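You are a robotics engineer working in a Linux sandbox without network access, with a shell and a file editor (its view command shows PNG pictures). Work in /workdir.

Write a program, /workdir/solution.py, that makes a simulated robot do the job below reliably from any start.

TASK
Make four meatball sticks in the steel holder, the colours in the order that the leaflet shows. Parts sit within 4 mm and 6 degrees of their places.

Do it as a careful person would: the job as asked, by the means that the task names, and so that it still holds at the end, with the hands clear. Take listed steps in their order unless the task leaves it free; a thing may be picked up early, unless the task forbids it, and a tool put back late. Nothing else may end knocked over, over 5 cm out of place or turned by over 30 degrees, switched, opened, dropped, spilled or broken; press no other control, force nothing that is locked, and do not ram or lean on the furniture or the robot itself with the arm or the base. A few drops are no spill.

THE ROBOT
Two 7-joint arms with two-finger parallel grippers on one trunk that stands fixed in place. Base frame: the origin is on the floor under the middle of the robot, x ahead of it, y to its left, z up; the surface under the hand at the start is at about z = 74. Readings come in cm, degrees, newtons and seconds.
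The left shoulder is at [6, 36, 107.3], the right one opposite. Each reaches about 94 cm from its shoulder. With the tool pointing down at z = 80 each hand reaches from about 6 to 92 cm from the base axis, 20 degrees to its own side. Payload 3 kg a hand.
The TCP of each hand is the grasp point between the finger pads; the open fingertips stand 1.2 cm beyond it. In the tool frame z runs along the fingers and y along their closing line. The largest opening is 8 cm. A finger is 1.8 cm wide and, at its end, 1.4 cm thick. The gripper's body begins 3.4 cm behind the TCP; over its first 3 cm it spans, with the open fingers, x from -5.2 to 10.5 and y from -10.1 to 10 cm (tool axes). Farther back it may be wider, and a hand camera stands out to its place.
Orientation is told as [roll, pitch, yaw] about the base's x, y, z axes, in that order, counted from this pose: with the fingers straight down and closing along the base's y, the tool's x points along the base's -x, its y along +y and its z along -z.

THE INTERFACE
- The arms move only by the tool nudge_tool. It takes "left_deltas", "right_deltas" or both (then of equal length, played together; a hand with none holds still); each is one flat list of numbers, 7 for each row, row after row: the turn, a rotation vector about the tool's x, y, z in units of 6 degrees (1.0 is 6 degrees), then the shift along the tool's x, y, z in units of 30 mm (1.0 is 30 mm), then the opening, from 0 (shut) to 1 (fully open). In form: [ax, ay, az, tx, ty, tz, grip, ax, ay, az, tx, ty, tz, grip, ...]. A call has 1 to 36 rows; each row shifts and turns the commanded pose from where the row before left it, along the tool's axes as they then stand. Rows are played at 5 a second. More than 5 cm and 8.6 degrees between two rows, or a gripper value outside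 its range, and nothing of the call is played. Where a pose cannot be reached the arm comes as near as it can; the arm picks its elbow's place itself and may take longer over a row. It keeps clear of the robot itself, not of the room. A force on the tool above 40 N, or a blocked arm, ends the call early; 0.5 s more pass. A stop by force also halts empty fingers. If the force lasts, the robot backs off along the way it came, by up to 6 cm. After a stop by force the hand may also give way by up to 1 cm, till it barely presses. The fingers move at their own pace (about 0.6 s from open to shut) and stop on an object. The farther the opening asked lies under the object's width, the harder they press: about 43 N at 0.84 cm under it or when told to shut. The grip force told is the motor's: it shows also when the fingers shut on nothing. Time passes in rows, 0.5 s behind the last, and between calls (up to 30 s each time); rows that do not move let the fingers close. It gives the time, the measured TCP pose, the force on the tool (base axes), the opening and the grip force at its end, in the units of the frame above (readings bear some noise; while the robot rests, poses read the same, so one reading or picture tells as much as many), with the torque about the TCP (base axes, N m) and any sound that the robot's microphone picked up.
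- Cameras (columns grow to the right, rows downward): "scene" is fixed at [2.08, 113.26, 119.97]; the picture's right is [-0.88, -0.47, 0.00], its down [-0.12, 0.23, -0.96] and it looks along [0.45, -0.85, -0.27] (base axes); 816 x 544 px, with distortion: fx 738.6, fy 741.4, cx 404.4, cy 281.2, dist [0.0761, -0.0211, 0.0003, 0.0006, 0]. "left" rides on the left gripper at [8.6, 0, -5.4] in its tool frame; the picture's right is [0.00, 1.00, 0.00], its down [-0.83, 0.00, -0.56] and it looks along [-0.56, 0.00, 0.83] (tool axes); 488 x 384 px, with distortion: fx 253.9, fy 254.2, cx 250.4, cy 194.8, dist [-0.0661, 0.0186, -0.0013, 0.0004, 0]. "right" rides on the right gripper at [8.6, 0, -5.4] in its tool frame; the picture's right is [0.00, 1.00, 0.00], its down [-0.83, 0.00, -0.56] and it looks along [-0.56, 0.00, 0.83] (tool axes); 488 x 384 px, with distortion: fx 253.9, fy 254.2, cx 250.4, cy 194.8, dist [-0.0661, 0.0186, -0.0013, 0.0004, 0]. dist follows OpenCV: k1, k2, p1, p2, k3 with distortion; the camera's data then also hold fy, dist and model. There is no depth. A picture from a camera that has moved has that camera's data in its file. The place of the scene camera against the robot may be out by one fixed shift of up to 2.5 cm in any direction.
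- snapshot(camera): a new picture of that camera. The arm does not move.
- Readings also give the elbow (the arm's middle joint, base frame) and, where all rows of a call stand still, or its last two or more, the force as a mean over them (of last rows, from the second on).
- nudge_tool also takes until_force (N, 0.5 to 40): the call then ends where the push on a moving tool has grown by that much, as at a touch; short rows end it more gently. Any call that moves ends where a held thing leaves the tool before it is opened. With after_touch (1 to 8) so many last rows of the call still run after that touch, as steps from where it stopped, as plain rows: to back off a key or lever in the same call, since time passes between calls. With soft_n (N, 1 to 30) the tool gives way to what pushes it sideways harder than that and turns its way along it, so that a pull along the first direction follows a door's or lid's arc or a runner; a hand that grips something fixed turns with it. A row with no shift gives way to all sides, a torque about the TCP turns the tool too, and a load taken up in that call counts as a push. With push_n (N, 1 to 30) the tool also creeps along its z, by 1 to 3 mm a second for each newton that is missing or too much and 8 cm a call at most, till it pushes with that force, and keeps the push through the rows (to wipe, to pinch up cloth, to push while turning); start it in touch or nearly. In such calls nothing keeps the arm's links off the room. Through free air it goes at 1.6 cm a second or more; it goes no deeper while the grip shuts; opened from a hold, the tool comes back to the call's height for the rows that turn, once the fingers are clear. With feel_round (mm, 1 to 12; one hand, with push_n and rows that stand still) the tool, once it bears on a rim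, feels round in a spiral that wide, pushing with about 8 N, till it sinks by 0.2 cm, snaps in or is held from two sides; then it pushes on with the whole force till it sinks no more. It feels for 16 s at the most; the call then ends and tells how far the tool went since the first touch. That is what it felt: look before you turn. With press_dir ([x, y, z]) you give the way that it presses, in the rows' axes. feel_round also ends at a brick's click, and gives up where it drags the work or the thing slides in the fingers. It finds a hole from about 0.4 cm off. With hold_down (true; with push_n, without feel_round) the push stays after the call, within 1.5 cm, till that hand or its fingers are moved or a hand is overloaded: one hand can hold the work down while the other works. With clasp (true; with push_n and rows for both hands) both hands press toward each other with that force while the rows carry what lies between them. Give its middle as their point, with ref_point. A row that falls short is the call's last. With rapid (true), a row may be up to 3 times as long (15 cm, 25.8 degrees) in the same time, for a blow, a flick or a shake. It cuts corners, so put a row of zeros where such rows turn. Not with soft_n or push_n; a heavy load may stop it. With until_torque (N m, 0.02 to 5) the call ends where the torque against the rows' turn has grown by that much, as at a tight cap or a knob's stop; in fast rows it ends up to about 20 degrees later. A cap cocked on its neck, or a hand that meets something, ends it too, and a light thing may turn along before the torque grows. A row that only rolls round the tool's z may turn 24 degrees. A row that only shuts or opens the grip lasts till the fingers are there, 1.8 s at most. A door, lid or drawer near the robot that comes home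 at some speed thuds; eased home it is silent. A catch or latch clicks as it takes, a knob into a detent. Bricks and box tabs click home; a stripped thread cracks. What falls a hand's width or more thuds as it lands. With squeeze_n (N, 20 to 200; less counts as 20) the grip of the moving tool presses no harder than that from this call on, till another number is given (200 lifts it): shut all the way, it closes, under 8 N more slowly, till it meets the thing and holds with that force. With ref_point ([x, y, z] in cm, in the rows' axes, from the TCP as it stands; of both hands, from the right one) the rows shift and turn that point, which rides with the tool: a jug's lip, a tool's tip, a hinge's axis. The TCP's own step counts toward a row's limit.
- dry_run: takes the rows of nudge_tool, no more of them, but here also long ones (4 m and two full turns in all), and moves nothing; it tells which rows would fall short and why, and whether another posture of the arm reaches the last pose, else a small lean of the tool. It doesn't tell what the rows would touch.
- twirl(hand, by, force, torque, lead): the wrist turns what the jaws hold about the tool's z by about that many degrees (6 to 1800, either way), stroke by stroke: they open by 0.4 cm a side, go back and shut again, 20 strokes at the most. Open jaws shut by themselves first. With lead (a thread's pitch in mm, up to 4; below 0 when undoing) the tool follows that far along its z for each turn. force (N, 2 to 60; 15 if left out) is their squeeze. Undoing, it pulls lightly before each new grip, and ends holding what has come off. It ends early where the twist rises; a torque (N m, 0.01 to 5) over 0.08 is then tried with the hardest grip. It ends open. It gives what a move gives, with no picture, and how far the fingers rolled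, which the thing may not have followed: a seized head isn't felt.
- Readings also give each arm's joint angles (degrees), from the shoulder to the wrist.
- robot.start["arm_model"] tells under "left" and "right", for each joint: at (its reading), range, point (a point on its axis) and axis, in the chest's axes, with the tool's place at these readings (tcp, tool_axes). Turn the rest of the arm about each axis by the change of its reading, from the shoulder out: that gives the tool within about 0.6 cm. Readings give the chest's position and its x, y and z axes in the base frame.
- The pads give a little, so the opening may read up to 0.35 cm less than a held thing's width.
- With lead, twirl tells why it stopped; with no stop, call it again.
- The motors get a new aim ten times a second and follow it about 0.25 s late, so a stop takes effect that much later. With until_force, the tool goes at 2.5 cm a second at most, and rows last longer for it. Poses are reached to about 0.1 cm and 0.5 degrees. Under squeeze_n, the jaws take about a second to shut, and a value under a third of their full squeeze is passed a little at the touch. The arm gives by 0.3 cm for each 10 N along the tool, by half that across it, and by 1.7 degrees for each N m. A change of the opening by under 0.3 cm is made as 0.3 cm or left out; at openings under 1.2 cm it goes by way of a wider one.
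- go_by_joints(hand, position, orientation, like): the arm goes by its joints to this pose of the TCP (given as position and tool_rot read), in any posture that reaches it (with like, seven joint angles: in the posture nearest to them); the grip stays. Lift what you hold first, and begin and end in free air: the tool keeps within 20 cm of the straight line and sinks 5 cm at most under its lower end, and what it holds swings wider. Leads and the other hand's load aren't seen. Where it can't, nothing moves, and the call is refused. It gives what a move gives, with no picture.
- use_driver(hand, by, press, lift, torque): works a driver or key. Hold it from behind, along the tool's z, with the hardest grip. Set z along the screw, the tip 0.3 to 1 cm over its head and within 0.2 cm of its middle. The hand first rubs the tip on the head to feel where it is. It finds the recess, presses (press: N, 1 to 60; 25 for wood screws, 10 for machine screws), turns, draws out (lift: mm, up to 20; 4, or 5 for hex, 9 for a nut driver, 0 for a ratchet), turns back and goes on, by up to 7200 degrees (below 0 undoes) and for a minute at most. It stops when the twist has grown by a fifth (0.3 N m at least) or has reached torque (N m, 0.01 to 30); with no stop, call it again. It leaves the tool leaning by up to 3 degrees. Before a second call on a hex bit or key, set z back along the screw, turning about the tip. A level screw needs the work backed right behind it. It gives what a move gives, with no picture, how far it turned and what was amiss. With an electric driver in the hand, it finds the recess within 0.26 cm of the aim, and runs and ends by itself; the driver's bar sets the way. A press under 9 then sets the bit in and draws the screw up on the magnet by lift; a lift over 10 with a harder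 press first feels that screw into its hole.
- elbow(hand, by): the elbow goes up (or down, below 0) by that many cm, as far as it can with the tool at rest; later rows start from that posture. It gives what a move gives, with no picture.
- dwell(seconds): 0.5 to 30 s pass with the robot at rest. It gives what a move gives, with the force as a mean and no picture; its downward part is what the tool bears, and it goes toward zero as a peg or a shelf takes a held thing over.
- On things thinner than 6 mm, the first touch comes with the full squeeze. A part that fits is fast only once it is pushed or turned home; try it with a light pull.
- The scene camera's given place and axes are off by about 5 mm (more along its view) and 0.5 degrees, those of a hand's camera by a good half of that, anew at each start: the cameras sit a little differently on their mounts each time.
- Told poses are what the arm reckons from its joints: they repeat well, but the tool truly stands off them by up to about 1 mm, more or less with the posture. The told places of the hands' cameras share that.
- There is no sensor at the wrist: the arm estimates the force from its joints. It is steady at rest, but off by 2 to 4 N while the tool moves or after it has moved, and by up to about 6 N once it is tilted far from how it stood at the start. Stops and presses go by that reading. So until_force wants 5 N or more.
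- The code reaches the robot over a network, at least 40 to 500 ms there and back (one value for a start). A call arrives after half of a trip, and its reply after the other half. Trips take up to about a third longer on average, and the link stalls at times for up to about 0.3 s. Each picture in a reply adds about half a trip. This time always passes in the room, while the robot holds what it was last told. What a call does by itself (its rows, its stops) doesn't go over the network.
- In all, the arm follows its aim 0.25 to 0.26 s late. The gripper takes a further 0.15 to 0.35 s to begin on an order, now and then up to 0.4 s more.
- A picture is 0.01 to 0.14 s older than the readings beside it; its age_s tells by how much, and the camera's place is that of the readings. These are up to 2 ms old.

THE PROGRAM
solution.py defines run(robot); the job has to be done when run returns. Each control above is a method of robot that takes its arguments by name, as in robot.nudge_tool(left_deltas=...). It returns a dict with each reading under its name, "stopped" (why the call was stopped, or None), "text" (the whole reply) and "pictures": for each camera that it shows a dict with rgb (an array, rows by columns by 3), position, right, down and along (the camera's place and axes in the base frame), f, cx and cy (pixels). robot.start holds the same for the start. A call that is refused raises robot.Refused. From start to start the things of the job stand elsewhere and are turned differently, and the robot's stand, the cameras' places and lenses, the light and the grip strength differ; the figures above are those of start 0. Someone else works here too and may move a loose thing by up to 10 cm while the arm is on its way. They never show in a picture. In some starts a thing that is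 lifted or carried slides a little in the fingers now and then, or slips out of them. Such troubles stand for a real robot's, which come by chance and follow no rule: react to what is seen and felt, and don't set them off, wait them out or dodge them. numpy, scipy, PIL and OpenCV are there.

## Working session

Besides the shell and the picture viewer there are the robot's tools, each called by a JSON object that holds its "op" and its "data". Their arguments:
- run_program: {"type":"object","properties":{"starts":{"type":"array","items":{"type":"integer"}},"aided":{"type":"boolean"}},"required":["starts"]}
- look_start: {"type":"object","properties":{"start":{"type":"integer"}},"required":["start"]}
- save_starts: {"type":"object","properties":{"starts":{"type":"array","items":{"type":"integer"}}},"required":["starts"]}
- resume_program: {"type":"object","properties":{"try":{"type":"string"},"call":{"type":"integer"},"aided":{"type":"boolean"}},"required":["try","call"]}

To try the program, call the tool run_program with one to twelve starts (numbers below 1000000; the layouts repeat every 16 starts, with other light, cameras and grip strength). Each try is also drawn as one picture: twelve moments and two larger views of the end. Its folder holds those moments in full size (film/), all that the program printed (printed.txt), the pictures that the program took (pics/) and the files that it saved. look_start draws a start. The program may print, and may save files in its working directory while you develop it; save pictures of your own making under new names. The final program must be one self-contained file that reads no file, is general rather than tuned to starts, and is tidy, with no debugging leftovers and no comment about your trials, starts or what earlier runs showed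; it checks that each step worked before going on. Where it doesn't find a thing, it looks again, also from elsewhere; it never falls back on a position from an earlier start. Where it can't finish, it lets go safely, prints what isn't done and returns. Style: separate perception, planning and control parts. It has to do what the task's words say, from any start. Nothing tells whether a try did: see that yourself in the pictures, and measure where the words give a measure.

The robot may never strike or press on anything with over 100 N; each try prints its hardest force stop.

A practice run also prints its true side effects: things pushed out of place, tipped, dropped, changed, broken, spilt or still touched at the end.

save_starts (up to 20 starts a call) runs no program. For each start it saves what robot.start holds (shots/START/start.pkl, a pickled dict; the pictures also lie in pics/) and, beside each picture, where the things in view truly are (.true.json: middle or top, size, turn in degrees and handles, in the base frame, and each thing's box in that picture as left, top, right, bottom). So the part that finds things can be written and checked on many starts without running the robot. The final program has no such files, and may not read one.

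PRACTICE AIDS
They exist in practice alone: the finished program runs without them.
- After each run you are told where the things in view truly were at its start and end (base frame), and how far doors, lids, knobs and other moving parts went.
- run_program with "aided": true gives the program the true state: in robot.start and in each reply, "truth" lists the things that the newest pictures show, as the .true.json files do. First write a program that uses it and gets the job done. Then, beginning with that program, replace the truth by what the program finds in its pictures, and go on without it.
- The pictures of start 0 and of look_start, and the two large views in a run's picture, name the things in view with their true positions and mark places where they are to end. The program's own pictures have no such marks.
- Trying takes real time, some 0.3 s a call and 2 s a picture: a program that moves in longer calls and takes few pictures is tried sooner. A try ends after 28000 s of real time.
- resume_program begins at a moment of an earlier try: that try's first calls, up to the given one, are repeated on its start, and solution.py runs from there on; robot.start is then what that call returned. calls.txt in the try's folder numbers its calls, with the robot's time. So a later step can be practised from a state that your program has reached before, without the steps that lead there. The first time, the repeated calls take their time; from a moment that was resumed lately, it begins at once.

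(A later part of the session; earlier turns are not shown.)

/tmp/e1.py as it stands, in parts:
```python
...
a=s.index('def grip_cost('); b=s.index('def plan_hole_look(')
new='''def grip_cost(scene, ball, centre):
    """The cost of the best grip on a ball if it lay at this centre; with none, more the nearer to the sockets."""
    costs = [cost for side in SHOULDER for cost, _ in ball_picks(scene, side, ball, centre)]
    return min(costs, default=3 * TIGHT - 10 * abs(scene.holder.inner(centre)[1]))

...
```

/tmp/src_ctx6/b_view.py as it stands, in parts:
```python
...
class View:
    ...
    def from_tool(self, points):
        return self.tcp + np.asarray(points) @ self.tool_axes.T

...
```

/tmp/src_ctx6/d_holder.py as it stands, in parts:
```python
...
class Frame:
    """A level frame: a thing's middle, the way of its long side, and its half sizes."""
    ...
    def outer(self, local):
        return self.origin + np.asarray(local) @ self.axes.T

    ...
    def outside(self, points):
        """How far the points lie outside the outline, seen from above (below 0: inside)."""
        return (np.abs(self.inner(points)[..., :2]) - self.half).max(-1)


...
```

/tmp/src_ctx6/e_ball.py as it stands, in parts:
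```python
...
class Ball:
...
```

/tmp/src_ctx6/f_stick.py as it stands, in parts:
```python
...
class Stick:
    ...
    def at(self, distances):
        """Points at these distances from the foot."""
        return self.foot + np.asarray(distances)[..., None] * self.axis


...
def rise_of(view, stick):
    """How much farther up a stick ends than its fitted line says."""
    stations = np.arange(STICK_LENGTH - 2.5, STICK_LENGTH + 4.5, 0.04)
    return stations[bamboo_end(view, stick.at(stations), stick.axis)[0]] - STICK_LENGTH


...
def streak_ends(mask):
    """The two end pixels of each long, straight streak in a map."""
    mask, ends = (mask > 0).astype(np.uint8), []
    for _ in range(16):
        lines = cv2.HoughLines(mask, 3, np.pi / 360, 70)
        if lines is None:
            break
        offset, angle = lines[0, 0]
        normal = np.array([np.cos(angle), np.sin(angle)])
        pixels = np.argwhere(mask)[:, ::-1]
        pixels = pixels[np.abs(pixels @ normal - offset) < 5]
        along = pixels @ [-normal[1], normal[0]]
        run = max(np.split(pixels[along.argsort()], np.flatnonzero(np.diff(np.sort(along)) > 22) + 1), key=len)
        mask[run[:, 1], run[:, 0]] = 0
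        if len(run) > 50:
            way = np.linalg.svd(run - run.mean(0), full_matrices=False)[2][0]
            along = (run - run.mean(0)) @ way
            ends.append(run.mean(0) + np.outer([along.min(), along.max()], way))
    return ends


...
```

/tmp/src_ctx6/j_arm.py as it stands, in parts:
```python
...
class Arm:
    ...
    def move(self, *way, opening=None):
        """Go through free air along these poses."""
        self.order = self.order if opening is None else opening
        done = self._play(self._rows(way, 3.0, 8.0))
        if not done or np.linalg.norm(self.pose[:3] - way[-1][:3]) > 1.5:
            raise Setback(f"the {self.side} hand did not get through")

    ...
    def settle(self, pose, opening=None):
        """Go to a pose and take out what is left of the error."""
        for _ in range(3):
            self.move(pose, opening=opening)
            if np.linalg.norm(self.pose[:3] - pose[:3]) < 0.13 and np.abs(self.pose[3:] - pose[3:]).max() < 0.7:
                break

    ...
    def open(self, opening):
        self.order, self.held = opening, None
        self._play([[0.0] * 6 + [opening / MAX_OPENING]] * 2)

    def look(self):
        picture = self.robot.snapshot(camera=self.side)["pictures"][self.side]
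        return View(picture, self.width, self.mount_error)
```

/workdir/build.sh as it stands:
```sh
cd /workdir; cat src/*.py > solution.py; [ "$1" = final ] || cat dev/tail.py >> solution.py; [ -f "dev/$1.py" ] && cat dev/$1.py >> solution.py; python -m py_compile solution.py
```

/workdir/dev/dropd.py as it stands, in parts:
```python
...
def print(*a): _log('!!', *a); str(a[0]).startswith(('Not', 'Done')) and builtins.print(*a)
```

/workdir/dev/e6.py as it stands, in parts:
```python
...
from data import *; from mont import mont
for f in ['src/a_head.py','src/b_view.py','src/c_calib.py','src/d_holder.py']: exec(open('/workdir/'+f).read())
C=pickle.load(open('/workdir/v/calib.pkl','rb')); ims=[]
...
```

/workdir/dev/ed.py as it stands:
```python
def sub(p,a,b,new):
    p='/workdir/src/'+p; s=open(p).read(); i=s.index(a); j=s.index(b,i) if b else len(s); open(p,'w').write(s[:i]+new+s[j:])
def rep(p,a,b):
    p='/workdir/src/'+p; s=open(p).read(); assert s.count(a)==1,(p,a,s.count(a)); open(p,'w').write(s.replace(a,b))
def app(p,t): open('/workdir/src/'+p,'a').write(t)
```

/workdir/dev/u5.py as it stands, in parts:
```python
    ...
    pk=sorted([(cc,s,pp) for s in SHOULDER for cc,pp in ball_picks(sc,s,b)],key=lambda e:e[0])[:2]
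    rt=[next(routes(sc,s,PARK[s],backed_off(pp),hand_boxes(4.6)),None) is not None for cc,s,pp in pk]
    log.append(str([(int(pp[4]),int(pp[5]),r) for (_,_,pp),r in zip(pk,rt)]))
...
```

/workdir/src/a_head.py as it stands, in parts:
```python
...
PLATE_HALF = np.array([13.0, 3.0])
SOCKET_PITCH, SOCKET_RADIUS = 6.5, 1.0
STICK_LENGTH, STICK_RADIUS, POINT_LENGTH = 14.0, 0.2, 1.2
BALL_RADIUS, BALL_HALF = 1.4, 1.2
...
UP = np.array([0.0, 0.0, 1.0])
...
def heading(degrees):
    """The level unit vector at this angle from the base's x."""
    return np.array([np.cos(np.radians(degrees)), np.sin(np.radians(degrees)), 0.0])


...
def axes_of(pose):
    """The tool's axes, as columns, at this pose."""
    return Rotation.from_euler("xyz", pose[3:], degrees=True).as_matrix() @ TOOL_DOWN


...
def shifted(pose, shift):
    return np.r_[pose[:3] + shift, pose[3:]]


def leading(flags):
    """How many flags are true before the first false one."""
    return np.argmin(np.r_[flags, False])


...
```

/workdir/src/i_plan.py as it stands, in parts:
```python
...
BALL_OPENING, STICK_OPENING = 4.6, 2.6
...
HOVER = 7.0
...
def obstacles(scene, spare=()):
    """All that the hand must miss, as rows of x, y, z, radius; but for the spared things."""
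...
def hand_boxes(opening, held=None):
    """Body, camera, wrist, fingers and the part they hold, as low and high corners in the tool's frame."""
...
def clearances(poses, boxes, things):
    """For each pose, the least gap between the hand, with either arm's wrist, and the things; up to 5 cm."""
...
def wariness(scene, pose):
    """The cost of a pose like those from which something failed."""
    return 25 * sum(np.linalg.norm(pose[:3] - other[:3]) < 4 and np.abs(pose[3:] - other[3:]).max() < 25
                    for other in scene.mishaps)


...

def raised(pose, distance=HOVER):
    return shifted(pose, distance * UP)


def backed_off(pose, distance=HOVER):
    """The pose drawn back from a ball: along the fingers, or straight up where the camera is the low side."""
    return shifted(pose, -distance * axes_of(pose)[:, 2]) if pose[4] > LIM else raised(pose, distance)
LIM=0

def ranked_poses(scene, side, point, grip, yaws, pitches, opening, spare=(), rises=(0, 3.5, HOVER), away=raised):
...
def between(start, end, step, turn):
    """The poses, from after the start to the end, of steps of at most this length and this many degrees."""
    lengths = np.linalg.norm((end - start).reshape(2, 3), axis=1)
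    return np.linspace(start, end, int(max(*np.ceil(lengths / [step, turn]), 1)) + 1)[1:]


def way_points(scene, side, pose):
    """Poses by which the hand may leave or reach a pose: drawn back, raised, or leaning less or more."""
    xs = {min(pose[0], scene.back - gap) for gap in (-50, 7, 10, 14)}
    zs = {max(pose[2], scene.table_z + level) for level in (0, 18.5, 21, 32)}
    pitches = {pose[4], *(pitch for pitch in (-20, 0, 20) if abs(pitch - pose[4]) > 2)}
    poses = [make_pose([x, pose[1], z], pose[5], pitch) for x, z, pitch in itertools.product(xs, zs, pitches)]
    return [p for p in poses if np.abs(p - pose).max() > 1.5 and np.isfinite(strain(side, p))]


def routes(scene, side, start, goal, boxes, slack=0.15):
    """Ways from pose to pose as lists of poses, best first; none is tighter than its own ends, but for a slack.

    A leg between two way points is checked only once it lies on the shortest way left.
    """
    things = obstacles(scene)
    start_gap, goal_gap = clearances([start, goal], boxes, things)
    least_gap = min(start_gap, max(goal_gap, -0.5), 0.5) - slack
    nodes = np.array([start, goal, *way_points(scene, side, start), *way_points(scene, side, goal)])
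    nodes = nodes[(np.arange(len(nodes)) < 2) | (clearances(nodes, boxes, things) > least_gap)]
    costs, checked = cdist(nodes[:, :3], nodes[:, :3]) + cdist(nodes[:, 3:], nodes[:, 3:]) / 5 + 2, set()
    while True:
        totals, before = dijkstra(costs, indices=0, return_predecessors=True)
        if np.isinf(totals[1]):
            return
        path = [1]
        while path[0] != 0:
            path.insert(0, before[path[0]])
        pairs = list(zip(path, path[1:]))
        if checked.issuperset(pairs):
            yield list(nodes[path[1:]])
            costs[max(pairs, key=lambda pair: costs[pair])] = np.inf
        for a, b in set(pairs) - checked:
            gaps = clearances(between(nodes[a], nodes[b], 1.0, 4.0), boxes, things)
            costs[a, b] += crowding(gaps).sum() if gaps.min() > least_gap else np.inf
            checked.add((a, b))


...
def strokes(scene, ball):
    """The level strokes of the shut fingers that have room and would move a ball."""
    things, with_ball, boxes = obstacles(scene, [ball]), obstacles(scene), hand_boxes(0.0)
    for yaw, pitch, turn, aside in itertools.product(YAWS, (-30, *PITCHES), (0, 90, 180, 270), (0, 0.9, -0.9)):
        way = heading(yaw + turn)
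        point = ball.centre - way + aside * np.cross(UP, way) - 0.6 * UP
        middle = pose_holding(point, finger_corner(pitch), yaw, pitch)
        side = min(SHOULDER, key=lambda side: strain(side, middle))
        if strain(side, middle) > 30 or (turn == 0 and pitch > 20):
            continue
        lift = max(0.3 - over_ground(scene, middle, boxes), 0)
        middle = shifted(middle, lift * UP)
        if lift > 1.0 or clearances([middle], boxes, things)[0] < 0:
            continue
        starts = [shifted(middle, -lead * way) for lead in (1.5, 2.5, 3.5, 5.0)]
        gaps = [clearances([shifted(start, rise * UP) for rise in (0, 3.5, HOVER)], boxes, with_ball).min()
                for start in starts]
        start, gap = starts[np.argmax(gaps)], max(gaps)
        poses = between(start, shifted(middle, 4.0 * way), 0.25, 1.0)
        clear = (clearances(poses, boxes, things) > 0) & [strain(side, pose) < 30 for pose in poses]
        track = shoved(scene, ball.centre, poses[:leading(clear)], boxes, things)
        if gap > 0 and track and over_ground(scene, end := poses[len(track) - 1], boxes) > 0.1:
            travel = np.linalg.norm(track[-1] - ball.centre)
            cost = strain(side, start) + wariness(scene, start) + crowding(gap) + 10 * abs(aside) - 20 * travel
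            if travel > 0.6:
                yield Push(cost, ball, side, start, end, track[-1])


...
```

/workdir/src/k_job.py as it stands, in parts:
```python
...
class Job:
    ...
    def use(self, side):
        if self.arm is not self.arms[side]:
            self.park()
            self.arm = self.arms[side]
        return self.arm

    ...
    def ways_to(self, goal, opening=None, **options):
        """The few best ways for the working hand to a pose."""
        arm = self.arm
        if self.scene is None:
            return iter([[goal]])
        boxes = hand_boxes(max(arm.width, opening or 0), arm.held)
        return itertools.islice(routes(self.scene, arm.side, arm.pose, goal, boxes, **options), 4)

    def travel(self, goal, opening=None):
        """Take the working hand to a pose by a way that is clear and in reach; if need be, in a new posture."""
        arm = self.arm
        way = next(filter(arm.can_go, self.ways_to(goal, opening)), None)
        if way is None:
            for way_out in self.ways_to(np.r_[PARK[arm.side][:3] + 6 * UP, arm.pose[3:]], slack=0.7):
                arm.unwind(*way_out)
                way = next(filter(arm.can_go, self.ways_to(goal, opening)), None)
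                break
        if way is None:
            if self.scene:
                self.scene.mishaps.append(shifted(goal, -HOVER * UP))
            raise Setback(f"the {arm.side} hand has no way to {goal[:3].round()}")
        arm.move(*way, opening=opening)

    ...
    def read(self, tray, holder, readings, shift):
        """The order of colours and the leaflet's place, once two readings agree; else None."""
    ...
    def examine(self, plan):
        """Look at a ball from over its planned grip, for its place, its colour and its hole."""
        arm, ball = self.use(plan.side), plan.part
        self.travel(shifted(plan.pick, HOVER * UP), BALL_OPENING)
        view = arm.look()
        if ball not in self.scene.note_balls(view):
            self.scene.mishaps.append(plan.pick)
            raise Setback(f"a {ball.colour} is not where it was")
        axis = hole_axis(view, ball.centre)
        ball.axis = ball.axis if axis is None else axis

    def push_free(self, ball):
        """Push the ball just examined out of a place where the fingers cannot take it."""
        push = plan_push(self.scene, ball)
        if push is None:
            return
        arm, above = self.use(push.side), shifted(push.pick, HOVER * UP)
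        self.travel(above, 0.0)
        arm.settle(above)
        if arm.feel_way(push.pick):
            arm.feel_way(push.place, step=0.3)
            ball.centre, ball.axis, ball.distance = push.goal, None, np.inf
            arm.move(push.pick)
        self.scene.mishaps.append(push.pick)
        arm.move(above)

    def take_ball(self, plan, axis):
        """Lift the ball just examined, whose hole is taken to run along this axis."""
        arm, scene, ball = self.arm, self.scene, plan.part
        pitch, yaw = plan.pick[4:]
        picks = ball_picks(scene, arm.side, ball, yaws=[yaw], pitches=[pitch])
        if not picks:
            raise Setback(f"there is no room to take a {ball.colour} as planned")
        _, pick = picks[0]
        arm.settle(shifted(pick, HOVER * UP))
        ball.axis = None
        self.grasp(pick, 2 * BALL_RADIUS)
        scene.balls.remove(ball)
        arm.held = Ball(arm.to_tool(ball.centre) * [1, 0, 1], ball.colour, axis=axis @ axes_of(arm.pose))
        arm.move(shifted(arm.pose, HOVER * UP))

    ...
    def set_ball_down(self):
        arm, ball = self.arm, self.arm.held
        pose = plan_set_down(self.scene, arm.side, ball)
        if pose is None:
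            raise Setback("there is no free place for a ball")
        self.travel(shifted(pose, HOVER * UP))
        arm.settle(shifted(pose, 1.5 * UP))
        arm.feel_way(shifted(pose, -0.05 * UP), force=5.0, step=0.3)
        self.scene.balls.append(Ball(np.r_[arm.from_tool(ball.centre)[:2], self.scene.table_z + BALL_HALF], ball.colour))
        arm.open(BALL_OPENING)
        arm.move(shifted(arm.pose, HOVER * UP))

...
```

```bash
cd /workdir; head -7 /tmp/bash_jobs.1000/5ead2dfe0068/stdout; for l in 99 0 -99; do echo LIM $l; grep -v "^ok" /tmp/res_$l.txt | sed 's/[()]//g' | awk '{print}' | grep -v " [0-9]\{1,2\} \[[-0-9, TrueFals]*\] [01]s$" | cut -c1-170 | grep -v "^OK.* [0-9]\{1,2\} \[[-0-9]*, [-0-9]*, True"; done
```

```text
99
34
0
35
-99
35
FAIL start10 [(1), (1), (1), (2)] [-0.9 -7.4] 216 <p60 y-180> [ 1.8 -7.4] 175 [(30, -15, True)] 21s
LIM 99
FAIL start10 [2, 2, 1, 1] [1.6 5. ] 209 [] 7s
FAIL start10 [3, 3, 2, 2] [1.9 5.3] 206 [] 7s
FAIL start10 [3, 3, 2, 2] [2.4 9.8] 201 [] 8s
FAIL start10 [3, 3, 2, 2] [2.6 2.5] 199 [] 7s
FAIL start5 [1, 1, 0, 0] [2.4 3.3] 201 [] 6s
FAIL start5 [2, 1, 1, 1] [2.3 3.9] 202 [] 6s
FAIL start5 [2, 2, 2, 1] [1.4 5.5] 211 [] 6s
FAIL start5 [2, 2, 2, 2] [ 1.8 -6.1] 207 [] 6s
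FAIL start5 [2, 2, 2, 2] [-1.1  5.3] 214 <p60 y-180> [1.8 5.5] 207 [] 14s
FAIL start5 [2, 2, 3, 3] [1.6 6.3] 209 [] 6s
FAIL start5 [3, 3, 2, 2] [ 2.8 -8.7] 197 [] 10s
FAIL start6 [1, 1, 1, 2] [-1.3  1.3] 212 <p60 y-180> [1.6 1. ] 157 [30, 0, True, 20, 0, True] 21s
FAIL start6 [1, 2, 2, 2] [-1.6  0.6] 169 [20, -180, True, 20, 180, True] 19s
FAIL start6 [2, 3, 3, 3] [-0.5  0.9] 220 <p60 y-180> [1.9 0.9] 206 [] 21s
OK   start10 [1, 1, 1, 2] [-0.9 -7.4] 216 <p60 y-180> [ 1.8 -7.4] 142 [30, 0, True] 22s
OK   start10 [2, 1, 1, 1] [0.8 1. ] 217 <p60 y-180> [1.8 1. ] 138 [20, 0, True] 14s
OK   start10 [2, 2, 1, 1] [ 0.6 -7.4] 219 <p60 y-180> [ 1.8 -7.4] 127 [20, 0, True, 30, 0, True] 19s
OK   start6 [0, 1, 1, 1] [-1.7  8.1] 114 [60, 180, True, 60, -180, True] 20s
OK   start6 [1, 1, 0, 0] [-0.4  5.6] 221 <p60 y-180> [1.8 5.6] 129 [30, 0, True, 20, 0, True] 27s
OK   start6 [1, 1, 1, 1] [ 0.3 -7.4] 222 <p60 y-180> [ 2.  -7.4] 104 [20, 0, True, 30, 0, True] 31s
OK   start6 [2, 2, 2, 1] [-1.9 -0.1] 128 [20, -180, True, 20, 180, True] 24s
OK   start6 [2, 2, 2, 2] [1.7 1.5] 136 [30, 0, True] 10s
OK   start6 [2, 2, 3, 3] [ 2.4 -7.2] 122 <p60 y-60> [ 2.  -6.4] 109 [20, 0, False, 30, 0, True] 29s
LIM 0
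FAIL start10 [1, 1, 1, 2] [-0.9 -7.4] 216 <p60 y-180> [ 1.8 -7.4] 175 [30, -15, True] 21s
FAIL start10 [2, 2, 1, 1] [1.6 5. ] 209 [] 6s
FAIL start10 [3, 3, 2, 2] [1.9 5.3] 206 [] 6s
FAIL start10 [3, 3, 2, 2] [2.4 9.8] 201 [] 8s
FAIL start10 [3, 3, 2, 2] [2.6 2.5] 199 [] 6s
FAIL start5 [1, 1, 0, 0] [2.4 3.3] 201 [] 5s
FAIL start5 [2, 1, 1, 1] [2.3 3.9] 202 [] 5s
FAIL start5 [2, 2, 2, 1] [1.4 5.5] 211 [] 5s
FAIL start5 [2, 2, 2, 2] [ 1.8 -6.1] 207 [] 5s
FAIL start5 [2, 2, 2, 2] [-1.1  5.3] 153 [60, 165, True, 60, -195, True] 10s
FAIL start5 [2, 2, 3, 3] [1.6 6.3] 209 [] 5s
FAIL start5 [3, 3, 2, 2] [ 2.8 -8.7] 197 [] 10s
FAIL start6 [2, 3, 3, 3] [-0.5  0.9] 220 <p60 y-180> [1.9 0.9] 206 [] 18s
OK   start10 [2, 1, 1, 1] [0.8 1. ] 217 <p60 y-180> [1.8 1. ] 108 [20, 0, True, 20, -15, True] 13s
OK   start6 [2, 2, 2, 2] [1.7 1.5] 137 [30, 0, True] 9s
LIM -99
FAIL start10 [1, 1, 1, 2] [-0.9 -7.4] 216 <p60 y-180> [ 1.8 -7.4] 175 [30, -15, True] 20s
FAIL start10 [2, 2, 1, 1] [1.6 5. ] 209 [] 6s
FAIL start10 [3, 3, 2, 2] [1.9 5.3] 206 [] 6s
FAIL start10 [3, 3, 2, 2] [2.4 9.8] 201 [] 8s
FAIL start10 [3, 3, 2, 2] [2.6 2.5] 199 [] 7s
FAIL start5 [1, 1, 0, 0] [2.4 3.3] 201 [] 6s
FAIL start5 [2, 1, 1, 1] [2.3 3.9] 202 [] 5s
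FAIL start5 [2, 2, 2, 1] [1.4 5.5] 211 [] 6s
FAIL start5 [2, 2, 2, 2] [ 1.8 -6.1] 207 [] 5s
FAIL start5 [2, 2, 2, 2] [-1.1  5.3] 153 [60, 165, True, 60, -195, True] 9s
FAIL start5 [2, 2, 3, 3] [1.6 6.3] 209 [] 6s
FAIL start5 [3, 3, 2, 2] [ 2.8 -8.7] 197 [] 10s
FAIL start6 [2, 3, 3, 3] [-0.5  0.9] 220 <p60 y-180> [1.9 0.9] 206 [] 19s
OK   start10 [2, 1, 1, 1] [0.8 1. ] 217 <p60 y-180> [1.8 1. ] 108 [20, 0, True, 20, -15, True] 13s
OK   start6 [2, 2, 2, 2] [1.7 1.5] 137 [30, 0, True] 9s
```

```bash
cd /workdir && cat > /tmp/e3.py <<'EOF'
exec(open('/workdir/dev/ed.py').read())
import re
rep('i_plan.py','''if pose[4] > LIM else raised(pose, distance)
LIM=0
''','''if pose[4] > 0 else raised(pose, distance)

''')
# raised() belongs with the pose helpers
rep('i_plan.py','''def raised(pose, distance=HOVER):
    return shifted(pose, distance * UP)


def backed_off(pose, distance=HOVER):''','''def backed_off(pose, distance=HOVER):''')
rep('a_head.py','''def leading(flags):''','''def raised(pose, distance):
    return shifted(pose, distance * UP)


def leading(flags):''')
rep('i_plan.py','''    """The cost of a pose like those from which something failed."""
    return 25 * sum(np.linalg.norm(pose[:3] - other[:3]) < 4 and np.abs(pose[3:] - other[3:]).max() < 25
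                    for other in scene.mishaps)''','''    """The cost of a pose like those at or over which something failed."""
    return 25 * sum(np.linalg.norm(pose[:3] - other[:3]) < HOVER + 0.5 and np.abs(pose[3:] - other[3:]).max() < 25
                    for other in scene.mishaps)''')
rep('i_plan.py','''        gaps = [clearances([shifted(start, rise * UP) for rise in (0, 3.5, HOVER)], boxes, with_ball).min()
                for start in starts]''','''        gaps = [clearances(np.linspace(start, backed_off(start), 4), boxes, with_ball).min() for start in starts]''')
rep('i_plan.py','''    xs = {min(pose[0], scene.back - gap) for gap in (-50, 7, 10, 14)}
''','''    xs = {min(pose[0], x) for x in (np.inf, *scene.back - [7, 10, 14], scene.holder.origin[0] - 7)}
''')
rep('i_plan.py','''def routes(scene, side, start, goal, boxes, slack=0.15):
    """Ways from pose to pose as lists of poses, best first; none is tighter than its own ends, but for a slack.

    A leg between two way points is checked only once it lies on the shortest way left.
    """
    things = obstacles(scene)
''','''def share_over_work(scene, points):
    """For each two points, the share of the line between them that runs over the holder or behind it."""
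    area = Frame(scene.holder.origin + 8 * heading(0), scene.holder.yaw, PLATE_HALF + [3, 11])
    return (area.outside(np.linspace(points[:, None], points[None], 30)) < 0).mean(0)


def routes(scene, side, start, goal, opening, held=None, slack=0.15):
    """Ways from pose to pose as lists of poses, best first; none is tighter than its own ends, but for a slack.

    A held part is carried round the work rather than over it. A leg between two way points is
    checked only once it lies on the shortest way left.
    """
    things, boxes = obstacles(scene), hand_boxes(opening, held)
''')
rep('i_plan.py','''    costs, checked = cdist(nodes[:, :3], nodes[:, :3]) + cdist(nodes[:, 3:], nodes[:, 3:]) / 5 + 2, set()
''','''    lengths = cdist(nodes[:, :3], nodes[:, :3]) + cdist(nodes[:, 3:], nodes[:, 3:]) / 5
    costs, checked = lengths * (1 + 4 * share_over_work(scene, nodes[:, :3]) if held else 1) + 2, set()
''')
rep('k_job.py','''        boxes = hand_boxes(max(arm.width, opening or 0), arm.held)
        return itertools.islice(routes(self.scene, arm.side, arm.pose, goal, boxes, **options), 4)
''','''        opening = max(arm.width, opening or 0)
        return itertools.islice(routes(self.scene, arm.side, arm.pose, goal, opening, arm.held, **options), 4)
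''')
rep('k_job.py','''self.scene.mishaps.append(shifted(goal, -HOVER * UP))''','''self.scene.mishaps.append(goal)''')
rep('k_job.py','''        self.travel(shifted(plan.pick, HOVER * UP), BALL_OPENING)
        view = arm.look()''','''        self.travel(backed_off(plan.pick), BALL_OPENING)
        view = arm.look()''')
rep('k_job.py','''self.use(push.side), shifted(push.pick, HOVER * UP)''','''self.use(push.side), backed_off(push.pick)''')
rep('k_job.py','''        arm.settle(shifted(pick, HOVER * UP))
        ball.axis = None''','''        arm.settle(backed_off(pick))
        ball.axis = None''')
rep('k_job.py','''axis=axis @ axes_of(arm.pose))
        arm.move(shifted(arm.pose, HOVER * UP))''','''axis=axis @ axes_of(arm.pose))
        arm.move(backed_off(arm.pose))''')
for f in ('i_plan.py','k_job.py'):
    p='/workdir/src/'+f; s=open(p).read()
    s,n=re.subn(r'shifted\(([\w.]+), (-?[\w.]+|\([^()]*\)) \* UP\)',lambda m:'raised(%s, %s)'%(m[1],m[2][1:-1] if m[2][0]=='(' else m[2]),s); print(f,n)
    open(p,'w').write(s)
EOF
python /tmp/e3.py; grep -n "raised\b" src/*.py | cut -c1-170; grep -n "shifted(" src/*.py | cut -c1-150; sed -i 's/backed_off(pp),hand_boxes(4.6))/backed_off(pp),4.6)/' dev/u5.py; cat dev/r2.py; grep -ln "routes(" dev/*.py
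```

```text
i_plan.py 5
k_job.py 20
src/a_head.py:84:def raised(pose, distance):
src/i_plan.py:129:    return shifted(pose, -distance * axes_of(pose)[:, 2]) if pose[4] > 0 else raised(pose, distance)
src/i_plan.py:132:def ranked_poses(scene, side, point, grip, yaws, pitches, opening, spare=(), rises=(0, 3.5, HOVER), away=raised):
src/i_plan.py:140:            gap = clearances([away(raised(pose, lift), rise) for rise in rises], boxes, things).min()
src/i_plan.py:142:                ranked.append((cost + crowding(gap), raised(pose, lift)))
src/i_plan.py:167:    """Poses by which the hand may leave or reach a pose: drawn back, raised, or leaning less or more."""
src/i_plan.py:297:            gap = clearances([raised(pick, -0.45)], hand_boxes(opening), things)[0]
src/i_plan.py:410:        middle = raised(middle, lift)
src/i_plan.py:450:                         ball, side, raised(pose, -HOVER))
src/i_plan.py:480:    column = [raised(pose, -depth) for depth in np.arange(0, 6, 0.05)]
src/k_job.py:222:        arm.settle(raised(pick, 3.2))
src/k_job.py:249:        self.travel(raised(plan.pick, HOVER), pinch_opening(plan.part, plan.pick[5]))
src/k_job.py:250:        arm.settle(raised(plan.pick, 1.5))
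src/k_job.py:251:        self.grasp(raised(plan.pick, -1.0), 2 * STICK_RADIUS, ground=1.0)
src/k_job.py:254:        arm.move(raised(arm.pose, HOVER))
src/k_job.py:265:        arm.move(raised(above, 2))
src/k_job.py:273:        self.travel(raised(pose, HOVER))
src/k_job.py:274:        arm.move(raised(pose, 1.0))
src/k_job.py:276:            arm.move(raised(arm.pose, 0.25))
src/k_job.py:281:        arm.move(raised(arm.pose, HOVER))
src/k_job.py:298:            arm.feel_way(raised(arm.pose, -4.6), force=6.0, step=0.3)
src/k_job.py:320:        raised = rise_of(view, stick)
src/k_job.py:321:        if raised > 0.6:
src/k_job.py:323:            scene.sticks.append(Stick(stick.at(raised), stick.at(raised + STICK_LENGTH)))
src/k_job.py:428:        self.travel(raised(pose, HOVER))
src/k_job.py:429:        arm.settle(raised(pose, 1.5))
src/k_job.py:430:        arm.feel_way(raised(pose, -0.05), force=5.0, step=0.3)
src/k_job.py:433:        arm.move(raised(arm.pose, HOVER))
src/k_job.py:455:            arm.settle(raised(over, 0.8))
src/k_job.py:456:            arm.feel_way(raised(over, -1.2), entered, centred, lowest_pose(scene, centred))
src/k_job.py:459:                arm.move(raised(arm.pose, 6.5))
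src/k_job.py:461:            arm.move(raised(arm.pose, over[2] + 1.0 - arm.pose[2]))
src/k_job.py:498:                    arm.move(raised(arm.pose, 0.25))
src/a_head.py:80:def shifted(pose, shift):
src/a_head.py:85:    return shifted(pose, distance * UP)
src/i_plan.py:124:    return shifted(pose, -axes_of(pose) @ grip)
src/i_plan.py:129:    return shifted(pose, -distance * axes_of(pose)[:, 2]) if pose[4] > 0 else raised(pose, distance)
src/i_plan.py:413:        starts = [shifted(middle, -lead * way) for lead in (1.5, 2.5, 3.5, 5.0)]
src/i_plan.py:416:        poses = between(start, shifted(middle, 4.0 * way), 0.25, 1.0)
src/i_plan.py:488:    options = (shifted(pose, toward * distance) for distance in range(25))
src/k_job.py:225:        arm.move(shifted(arm.pose, 3.5 * stick.axis))
src/k_job.py:302:                arm.move(shifted(arm.pose, -5 * axes_of(arm.pose)[:, 2]))
exec(open('/workdir/dev/p3.py').read().rsplit('if __name__',1)[0])
import time
def worst(sc,start,way,boxes):
    poses=np.concatenate([between(a,b,.4,2) for a,b in zip([start]+way,way)]); return clearances(poses,boxes,obstacles(sc)).min(),len(poses)*.4
rng=np.random.default_rng(0)
for name in sys.argv[1:]:
  sc=full(name,(2,2,2,2)); o=sc.holder.origin; T=[]; G=[]; bad=0
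  for it in range(40):
    p=o+[rng.uniform(-12,16),rng.uniform(-30,30),0]; p[2]=sc.ground(p)+1.2
    if (np.linalg.norm(obstacles(sc)[:,:3]-p,axis=1)-obstacles(sc)[:,3]).min()<1.2: continue
    b=Ball(p,FISH); sc.balls=[b]; idx=rng.integers(4)
    plan=cheapest(pl for s in SHOULDER for pl in deliveries(sc,b,s,ball_picks(sc,s,b),idx))
    if plan is None: sc.balls=[]; continue
    hov=shifted(plan.pick,HOVER*UP); cases=[(PARK[plan.side],hov,None),(make_pose(o+[-7,0,20],0,-10),hov,None)]
    goal=stereo_poses(plan.place[:3],plan.place)[0] if plan.place is not None else make_pose([45,0,83],0,plan.pick[4])
    cases.append((hov,goal,Ball(BALL_GRIP,FISH)))
    for s,g,held in cases:
        if held: sc.balls=[]
        boxes=hand_boxes(2.6 if held else 4.6,held); t=time.time(); way=next(routes(sc,plan.side,s,g,boxes),None); T.append(time.time()-t)
        if way is None: bad+=1; print('NONE',name,p-o,plan.side,round(plan.cost),s,g); continue
        w,l=worst(sc,s,way,boxes); G.append(w)
        if w<0.6: print('tight',round(w,2),clearances([s,g],boxes,obstacles(sc)),p-o,plan.pick[4:],round(plan.cost),len(way))
  print(name,'n',len(T),'none',bad,'time',np.mean(T),np.max(T),'gap',np.percentile(G,[0,5,25,50]),flush=True)
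dev/p1.py
dev/r1.py
dev/r2.py
dev/u4.py
dev/u5.py
```

```bash
cd /workdir && python - <<'EOF'
exec(open('/workdir/dev/ed.py').read())
rep('k_job.py','''        raised = rise_of(view, stick)
        if raised > 0.6:''','''        rise = rise_of(view, stick)
        if rise > 0.6:''')
rep('k_job.py','Stick(stick.at(raised), stick.at(raised + STICK_LENGTH))','Stick(stick.at(rise), stick.at(rise + STICK_LENGTH))')
s=open('dev/r2.py').read()
s=s.replace("hov=shifted(plan.pick,HOVER*UP)","hov=backed_off(plan.pick)").replace("routes(sc,plan.side,s,g,boxes)","routes(sc,plan.side,s,g,2.6 if held else 4.6,held)")
s=s.replace("        if w<0.6:","""        if held:
            P=np.concatenate([between(a,b,.25,90) for a,b in zip([s]+way,way)]); print('  carry',(p-o)[:2].round(),idx,'over plate %.1f of %.0f'%(.25*(sc.holder.outside(P[:,:3])<0).sum(),.25*len(P)),[tuple((w_[:3]-o).round().astype(int).tolist()+[int(w_[4])]) for w_ in way])
        if w<0.6:""")
open('dev/r2.py','w').write(s)
EOF
(python dev/r2.py 012_start5 > /tmp/a.txt & python dev/r2.py 012_start6 > /tmp/b.txt; wait); cat /tmp/a.txt; tail -12 /tmp/b.txt
```

```text
  carry [  6. -14.] 1 over plate 7.2 of 24 [(5, -14, 18, 0), (2, 0, 21, 0)]
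  carry [-12.  19.] 0 over plate 3.2 of 25 [(-7, 7, 21, 0), (0, 7, 21, 0)]
  carry [14.  6.] 3 over plate 7.5 of 53 [(12, 7, 18, -20), (-7, 7, 21, -20), (-7, -13, 21, -20), (-2, -13, 21, -20)]
  carry [ 3. 26.] 2 over plate 1.5 of 50 [(-7, 26, 10, 0), (-7, -6, 21, 0), (-2, -6, 21, 0)]
  carry [ 11. -30.] 1 over plate 2.2 of 56 [(-7, -30, 10, -10), (-7, 0, 21, -10), (-1, 0, 21, -10)]
  carry [-11.  14.] 3 over plate 3.2 of 37 [(-7, -13, 21, 0), (0, -13, 21, 0)]
  carry [-7. 22.] 0 over plate 3.2 of 26 [(-7, 7, 21, 0), (0, 7, 21, 0)]
  carry [-11. -23.] 2 over plate 3.2 of 28 [(-7, -6, 21, 0), (0, -6, 21, 0)]
  carry [7. 9.] 1 over plate 8.5 of 36 [(5, 9, 18, -10), (-7, 9, 21, -10), (-7, 0, 21, -10), (-1, 0, 21, -10)]
  carry [-1. 30.] 2 over plate 2.2 of 50 [(-7, 30, 10, -10), (-7, -6, 21, -10), (-1, -6, 21, -10)]
  carry [ 6. 11.] 2 over plate 8.5 of 46 [(5, 11, 18, -10), (-7, 11, 21, -10), (-7, -6, 21, -10), (-1, -6, 21, -10)]
  carry [  3. -11.] 1 over plate 0.0 of 52 [(-7, -18, 18, 60), (-26, 0, 18, 60), (-26, 0, 9, 60)]
  carry [ 2. 23.] 0 over plate 3.2 of 36 [(-7, 23, 10, 0), (-7, 7, 21, 0), (0, 7, 21, 0)]
  carry [-3.  6.] 3 over plate 0.0 of 19 [(-26, 0, 9, 40)]
  carry [-3. -7.] 1 over plate 0.0 of 20 [(-26, 0, 9, 30)]
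  carry [-6.  7.] 3 over plate 1.5 of 35 [(-7, 7, 18, -20), (-7, -13, 21, -20), (-2, -13, 21, -20)]
  carry [ 10. -16.] 3 over plate 0.5 of 16 [(0, -13, 21, 0)]
  carry [-10. -10.] 3 over plate 3.2 of 21 [(-7, -13, 21, 0), (0, -13, 21, 0)]
  carry [ 10. -16.] 3 over plate 0.2 of 18 [(5, -16, 21, 0), (0, -13, 21, 0)]
  carry [ -1. -18.] 0 over plate 4.0 of 42 [(-7, -18, 10, -10), (-7, 7, 21, -10), (1, 7, 21, -10)]
  carry [-6. 27.] 0 over plate 3.2 of 30 [(-7, 7, 21, 0), (0, 7, 21, 0)]
  carry [ 5. 30.] 1 over plate 3.0 of 52 [(-7, 30, 18, 0), (-7, 0, 21, 0), (0, 0, 21, 0)]
  carry [ 8. 26.] 2 over plate 1.5 of 55 [(-7, 26, 10, 0), (-7, -6, 21, 0), (-2, -6, 21, 0)]
  carry [14. 28.] 3 over plate 1.5 of 69 [(-7, 28, 10, -20), (-7, -13, 21, -20), (-2, -13, 21, -20)]
  carry [12. 29.] 0 over plate 2.2 of 50 [(-7, 29, 18, -10), (-7, 7, 21, -10), (-1, 7, 21, -10)]
012_start5 n 75 none 0 time 0.05939593633015951 0.38253307342529297 gap [0.77 1.22 1.89 2.83]
tight 0.58 [5.   1.64] [1.93 1.76 3.5 ] [30.  0.] 191 2
tight 0.58 [5.   1.64] [1.93 1.76 3.5 ] [30.  0.] 191 2
  carry [2. 2.] 3 over plate 6.2 of 38 [(5, 2, 18, -20), (-7, 2, 21, -20), (-16, 10, 9, 30)]
tight 0.58 [1.64 4.54] [1.93 1.76 3.5 ] [30.  0.] 191 3
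tight 0.46 [5.  1.5] [10.   -5.12  2.1 ] [20. 60.] 17 3
tight 0.46 [5.  1.5] [10.   -5.12  2.1 ] [20. 60.] 17 3
  carry [10. -5.] 1 over plate 1.8 of 18 [(11, -3, 9, 0), (9, -3, 18, 0), (2, 0, 21, 20)]
tight 0.39 [1.5  3.63] [10.   -5.12  2.1 ] [20. 60.] 17 3
  carry [ 8. 26.] 2 over plate 3.2 of 57 [(-7, 26, 10, 0), (-7, -6, 21, 0), (0, -6, 21, 0)]
  carry [14. 28.] 3 over plate 0.8 of 68 [(-7, 28, 10, -10), (-7, -12, 21, -10), (-2, -12, 21, -10)]
  carry [12. 29.] 0 over plate 3.2 of 52 [(-7, 29, 10, 0), (-7, 7, 21, 0), (0, 7, 21, 0)]
012_start6 n 90 none 1 time 0.18195735613505046 1.4955246448516846 gap [0.39 0.45 1.07 2.  ]
```

```bash
cd /workdir && sh build.sh final && awk 'length>120{print FILENAME":"FNR": "length}' src/*.py; python - <<'EOF'
import ast,re,collections
s=open('/workdir/solution.py').read(); t=ast.parse(s)
names=collections.Counter(re.findall(r'[A-Za-z_]\w*',s))
defs=[n.name for n in ast.walk(t) if isinstance(n,(ast.FunctionDef,ast.ClassDef))]
for n in t.body:
    if isinstance(n,ast.Assign):
        defs+=[x.id for tt in n.targets for x in ast.walk(tt) if isinstance(x,ast.Name)]
    if isinstance(n,(ast.Import,ast.ImportFrom)): defs+=[a.asname or a.name for a in n.names]
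print('unused',[d for d in defs if names[d]<2])
for f in ast.walk(t):
    if isinstance(f,ast.FunctionDef):
        st={x.id for x in ast.walk(f) if isinstance(x,ast.Name) and isinstance(x.ctx,ast.Store)}|{a.arg for a in f.args.args}
        ld={x.id for x in ast.walk(f) if isinstance(x,ast.Name) and isinstance(x.ctx,ast.Load)}
        u=st-ld-{'_','self'}
        if u: print(f.name,u)
        sh=st&set(d for d in defs if d in {n.name for n in t.body if isinstance(n,(ast.FunctionDef,ast.ClassDef))})
        if sh: print('shadow',f.name,sh)
EOF
```

```text
src/k_job.py:431: 121
unused ['SOCKET_RADIUS']
shadow streak_ends {'run'}
```

```bash
cd /workdir && python - <<'EOF'
exec(open('/workdir/dev/ed.py').read())
rep('a_head.py','SOCKET_PITCH, SOCKET_RADIUS = 6.5, 1.0','SOCKET_PITCH = 6.5')
rep('k_job.py','''        self.scene.balls.append(Ball(np.r_[arm.from_tool(ball.centre)[:2], self.scene.table_z + BALL_HALF], ball.colour))
''','''        place = np.r_[arm.from_tool(ball.centre)[:2], self.scene.table_z + BALL_HALF]
        self.scene.balls.append(Ball(place, ball.colour))
''')
sub('f_stick.py','        run = max(np.split(','    return ends','''        streak = max(np.split(pixels[along.argsort()], np.flatnonzero(np.diff(np.sort(along)) > 22) + 1), key=len)
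        mask[streak[:, 1], streak[:, 0]] = 0
        if len(streak) > 50:
            middle = streak.mean(0)
            way = np.linalg.svd(streak - middle, full_matrices=False)[2][0]
            along = (streak - middle) @ way
            ends.append(middle + np.outer([along.min(), along.max()], way))
''')
EOF
sed -n '/^def streak_ends/,/return ends/p' src/f_stick.py; sh build.sh; python -c "print([(s,s%16) for s in range(100,116)])"
```

```text
def streak_ends(mask):
    """The two end pixels of each long, straight streak in a map."""
    mask, ends = (mask > 0).astype(np.uint8), []
    for _ in range(16):
        lines = cv2.HoughLines(mask, 3, np.pi / 360, 70)
        if lines is None:
            break
        offset, angle = lines[0, 0]
        normal = np.array([np.cos(angle), np.sin(angle)])
        pixels = np.argwhere(mask)[:, ::-1]
        pixels = pixels[np.abs(pixels @ normal - offset) < 5]
        along = pixels @ [-normal[1], normal[0]]
        streak = max(np.split(pixels[along.argsort()], np.flatnonzero(np.diff(np.sort(along)) > 22) + 1), key=len)
        mask[streak[:, 1], streak[:, 0]] = 0
        if len(streak) > 50:
            middle = streak.mean(0)
            way = np.linalg.svd(streak - middle, full_matrices=False)[2][0]
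            along = (streak - middle) @ way
            ends.append(middle + np.outer([along.min(), along.max()], way))
    return ends
[(100, 4), (101, 5), (102, 6), (103, 7), (104, 8), (105, 9), (106, 10), (107, 11), (108, 12), (109, 13), (110, 14), (111, 15), (112, 0), (113, 1), (114, 2), (115, 3)]
```

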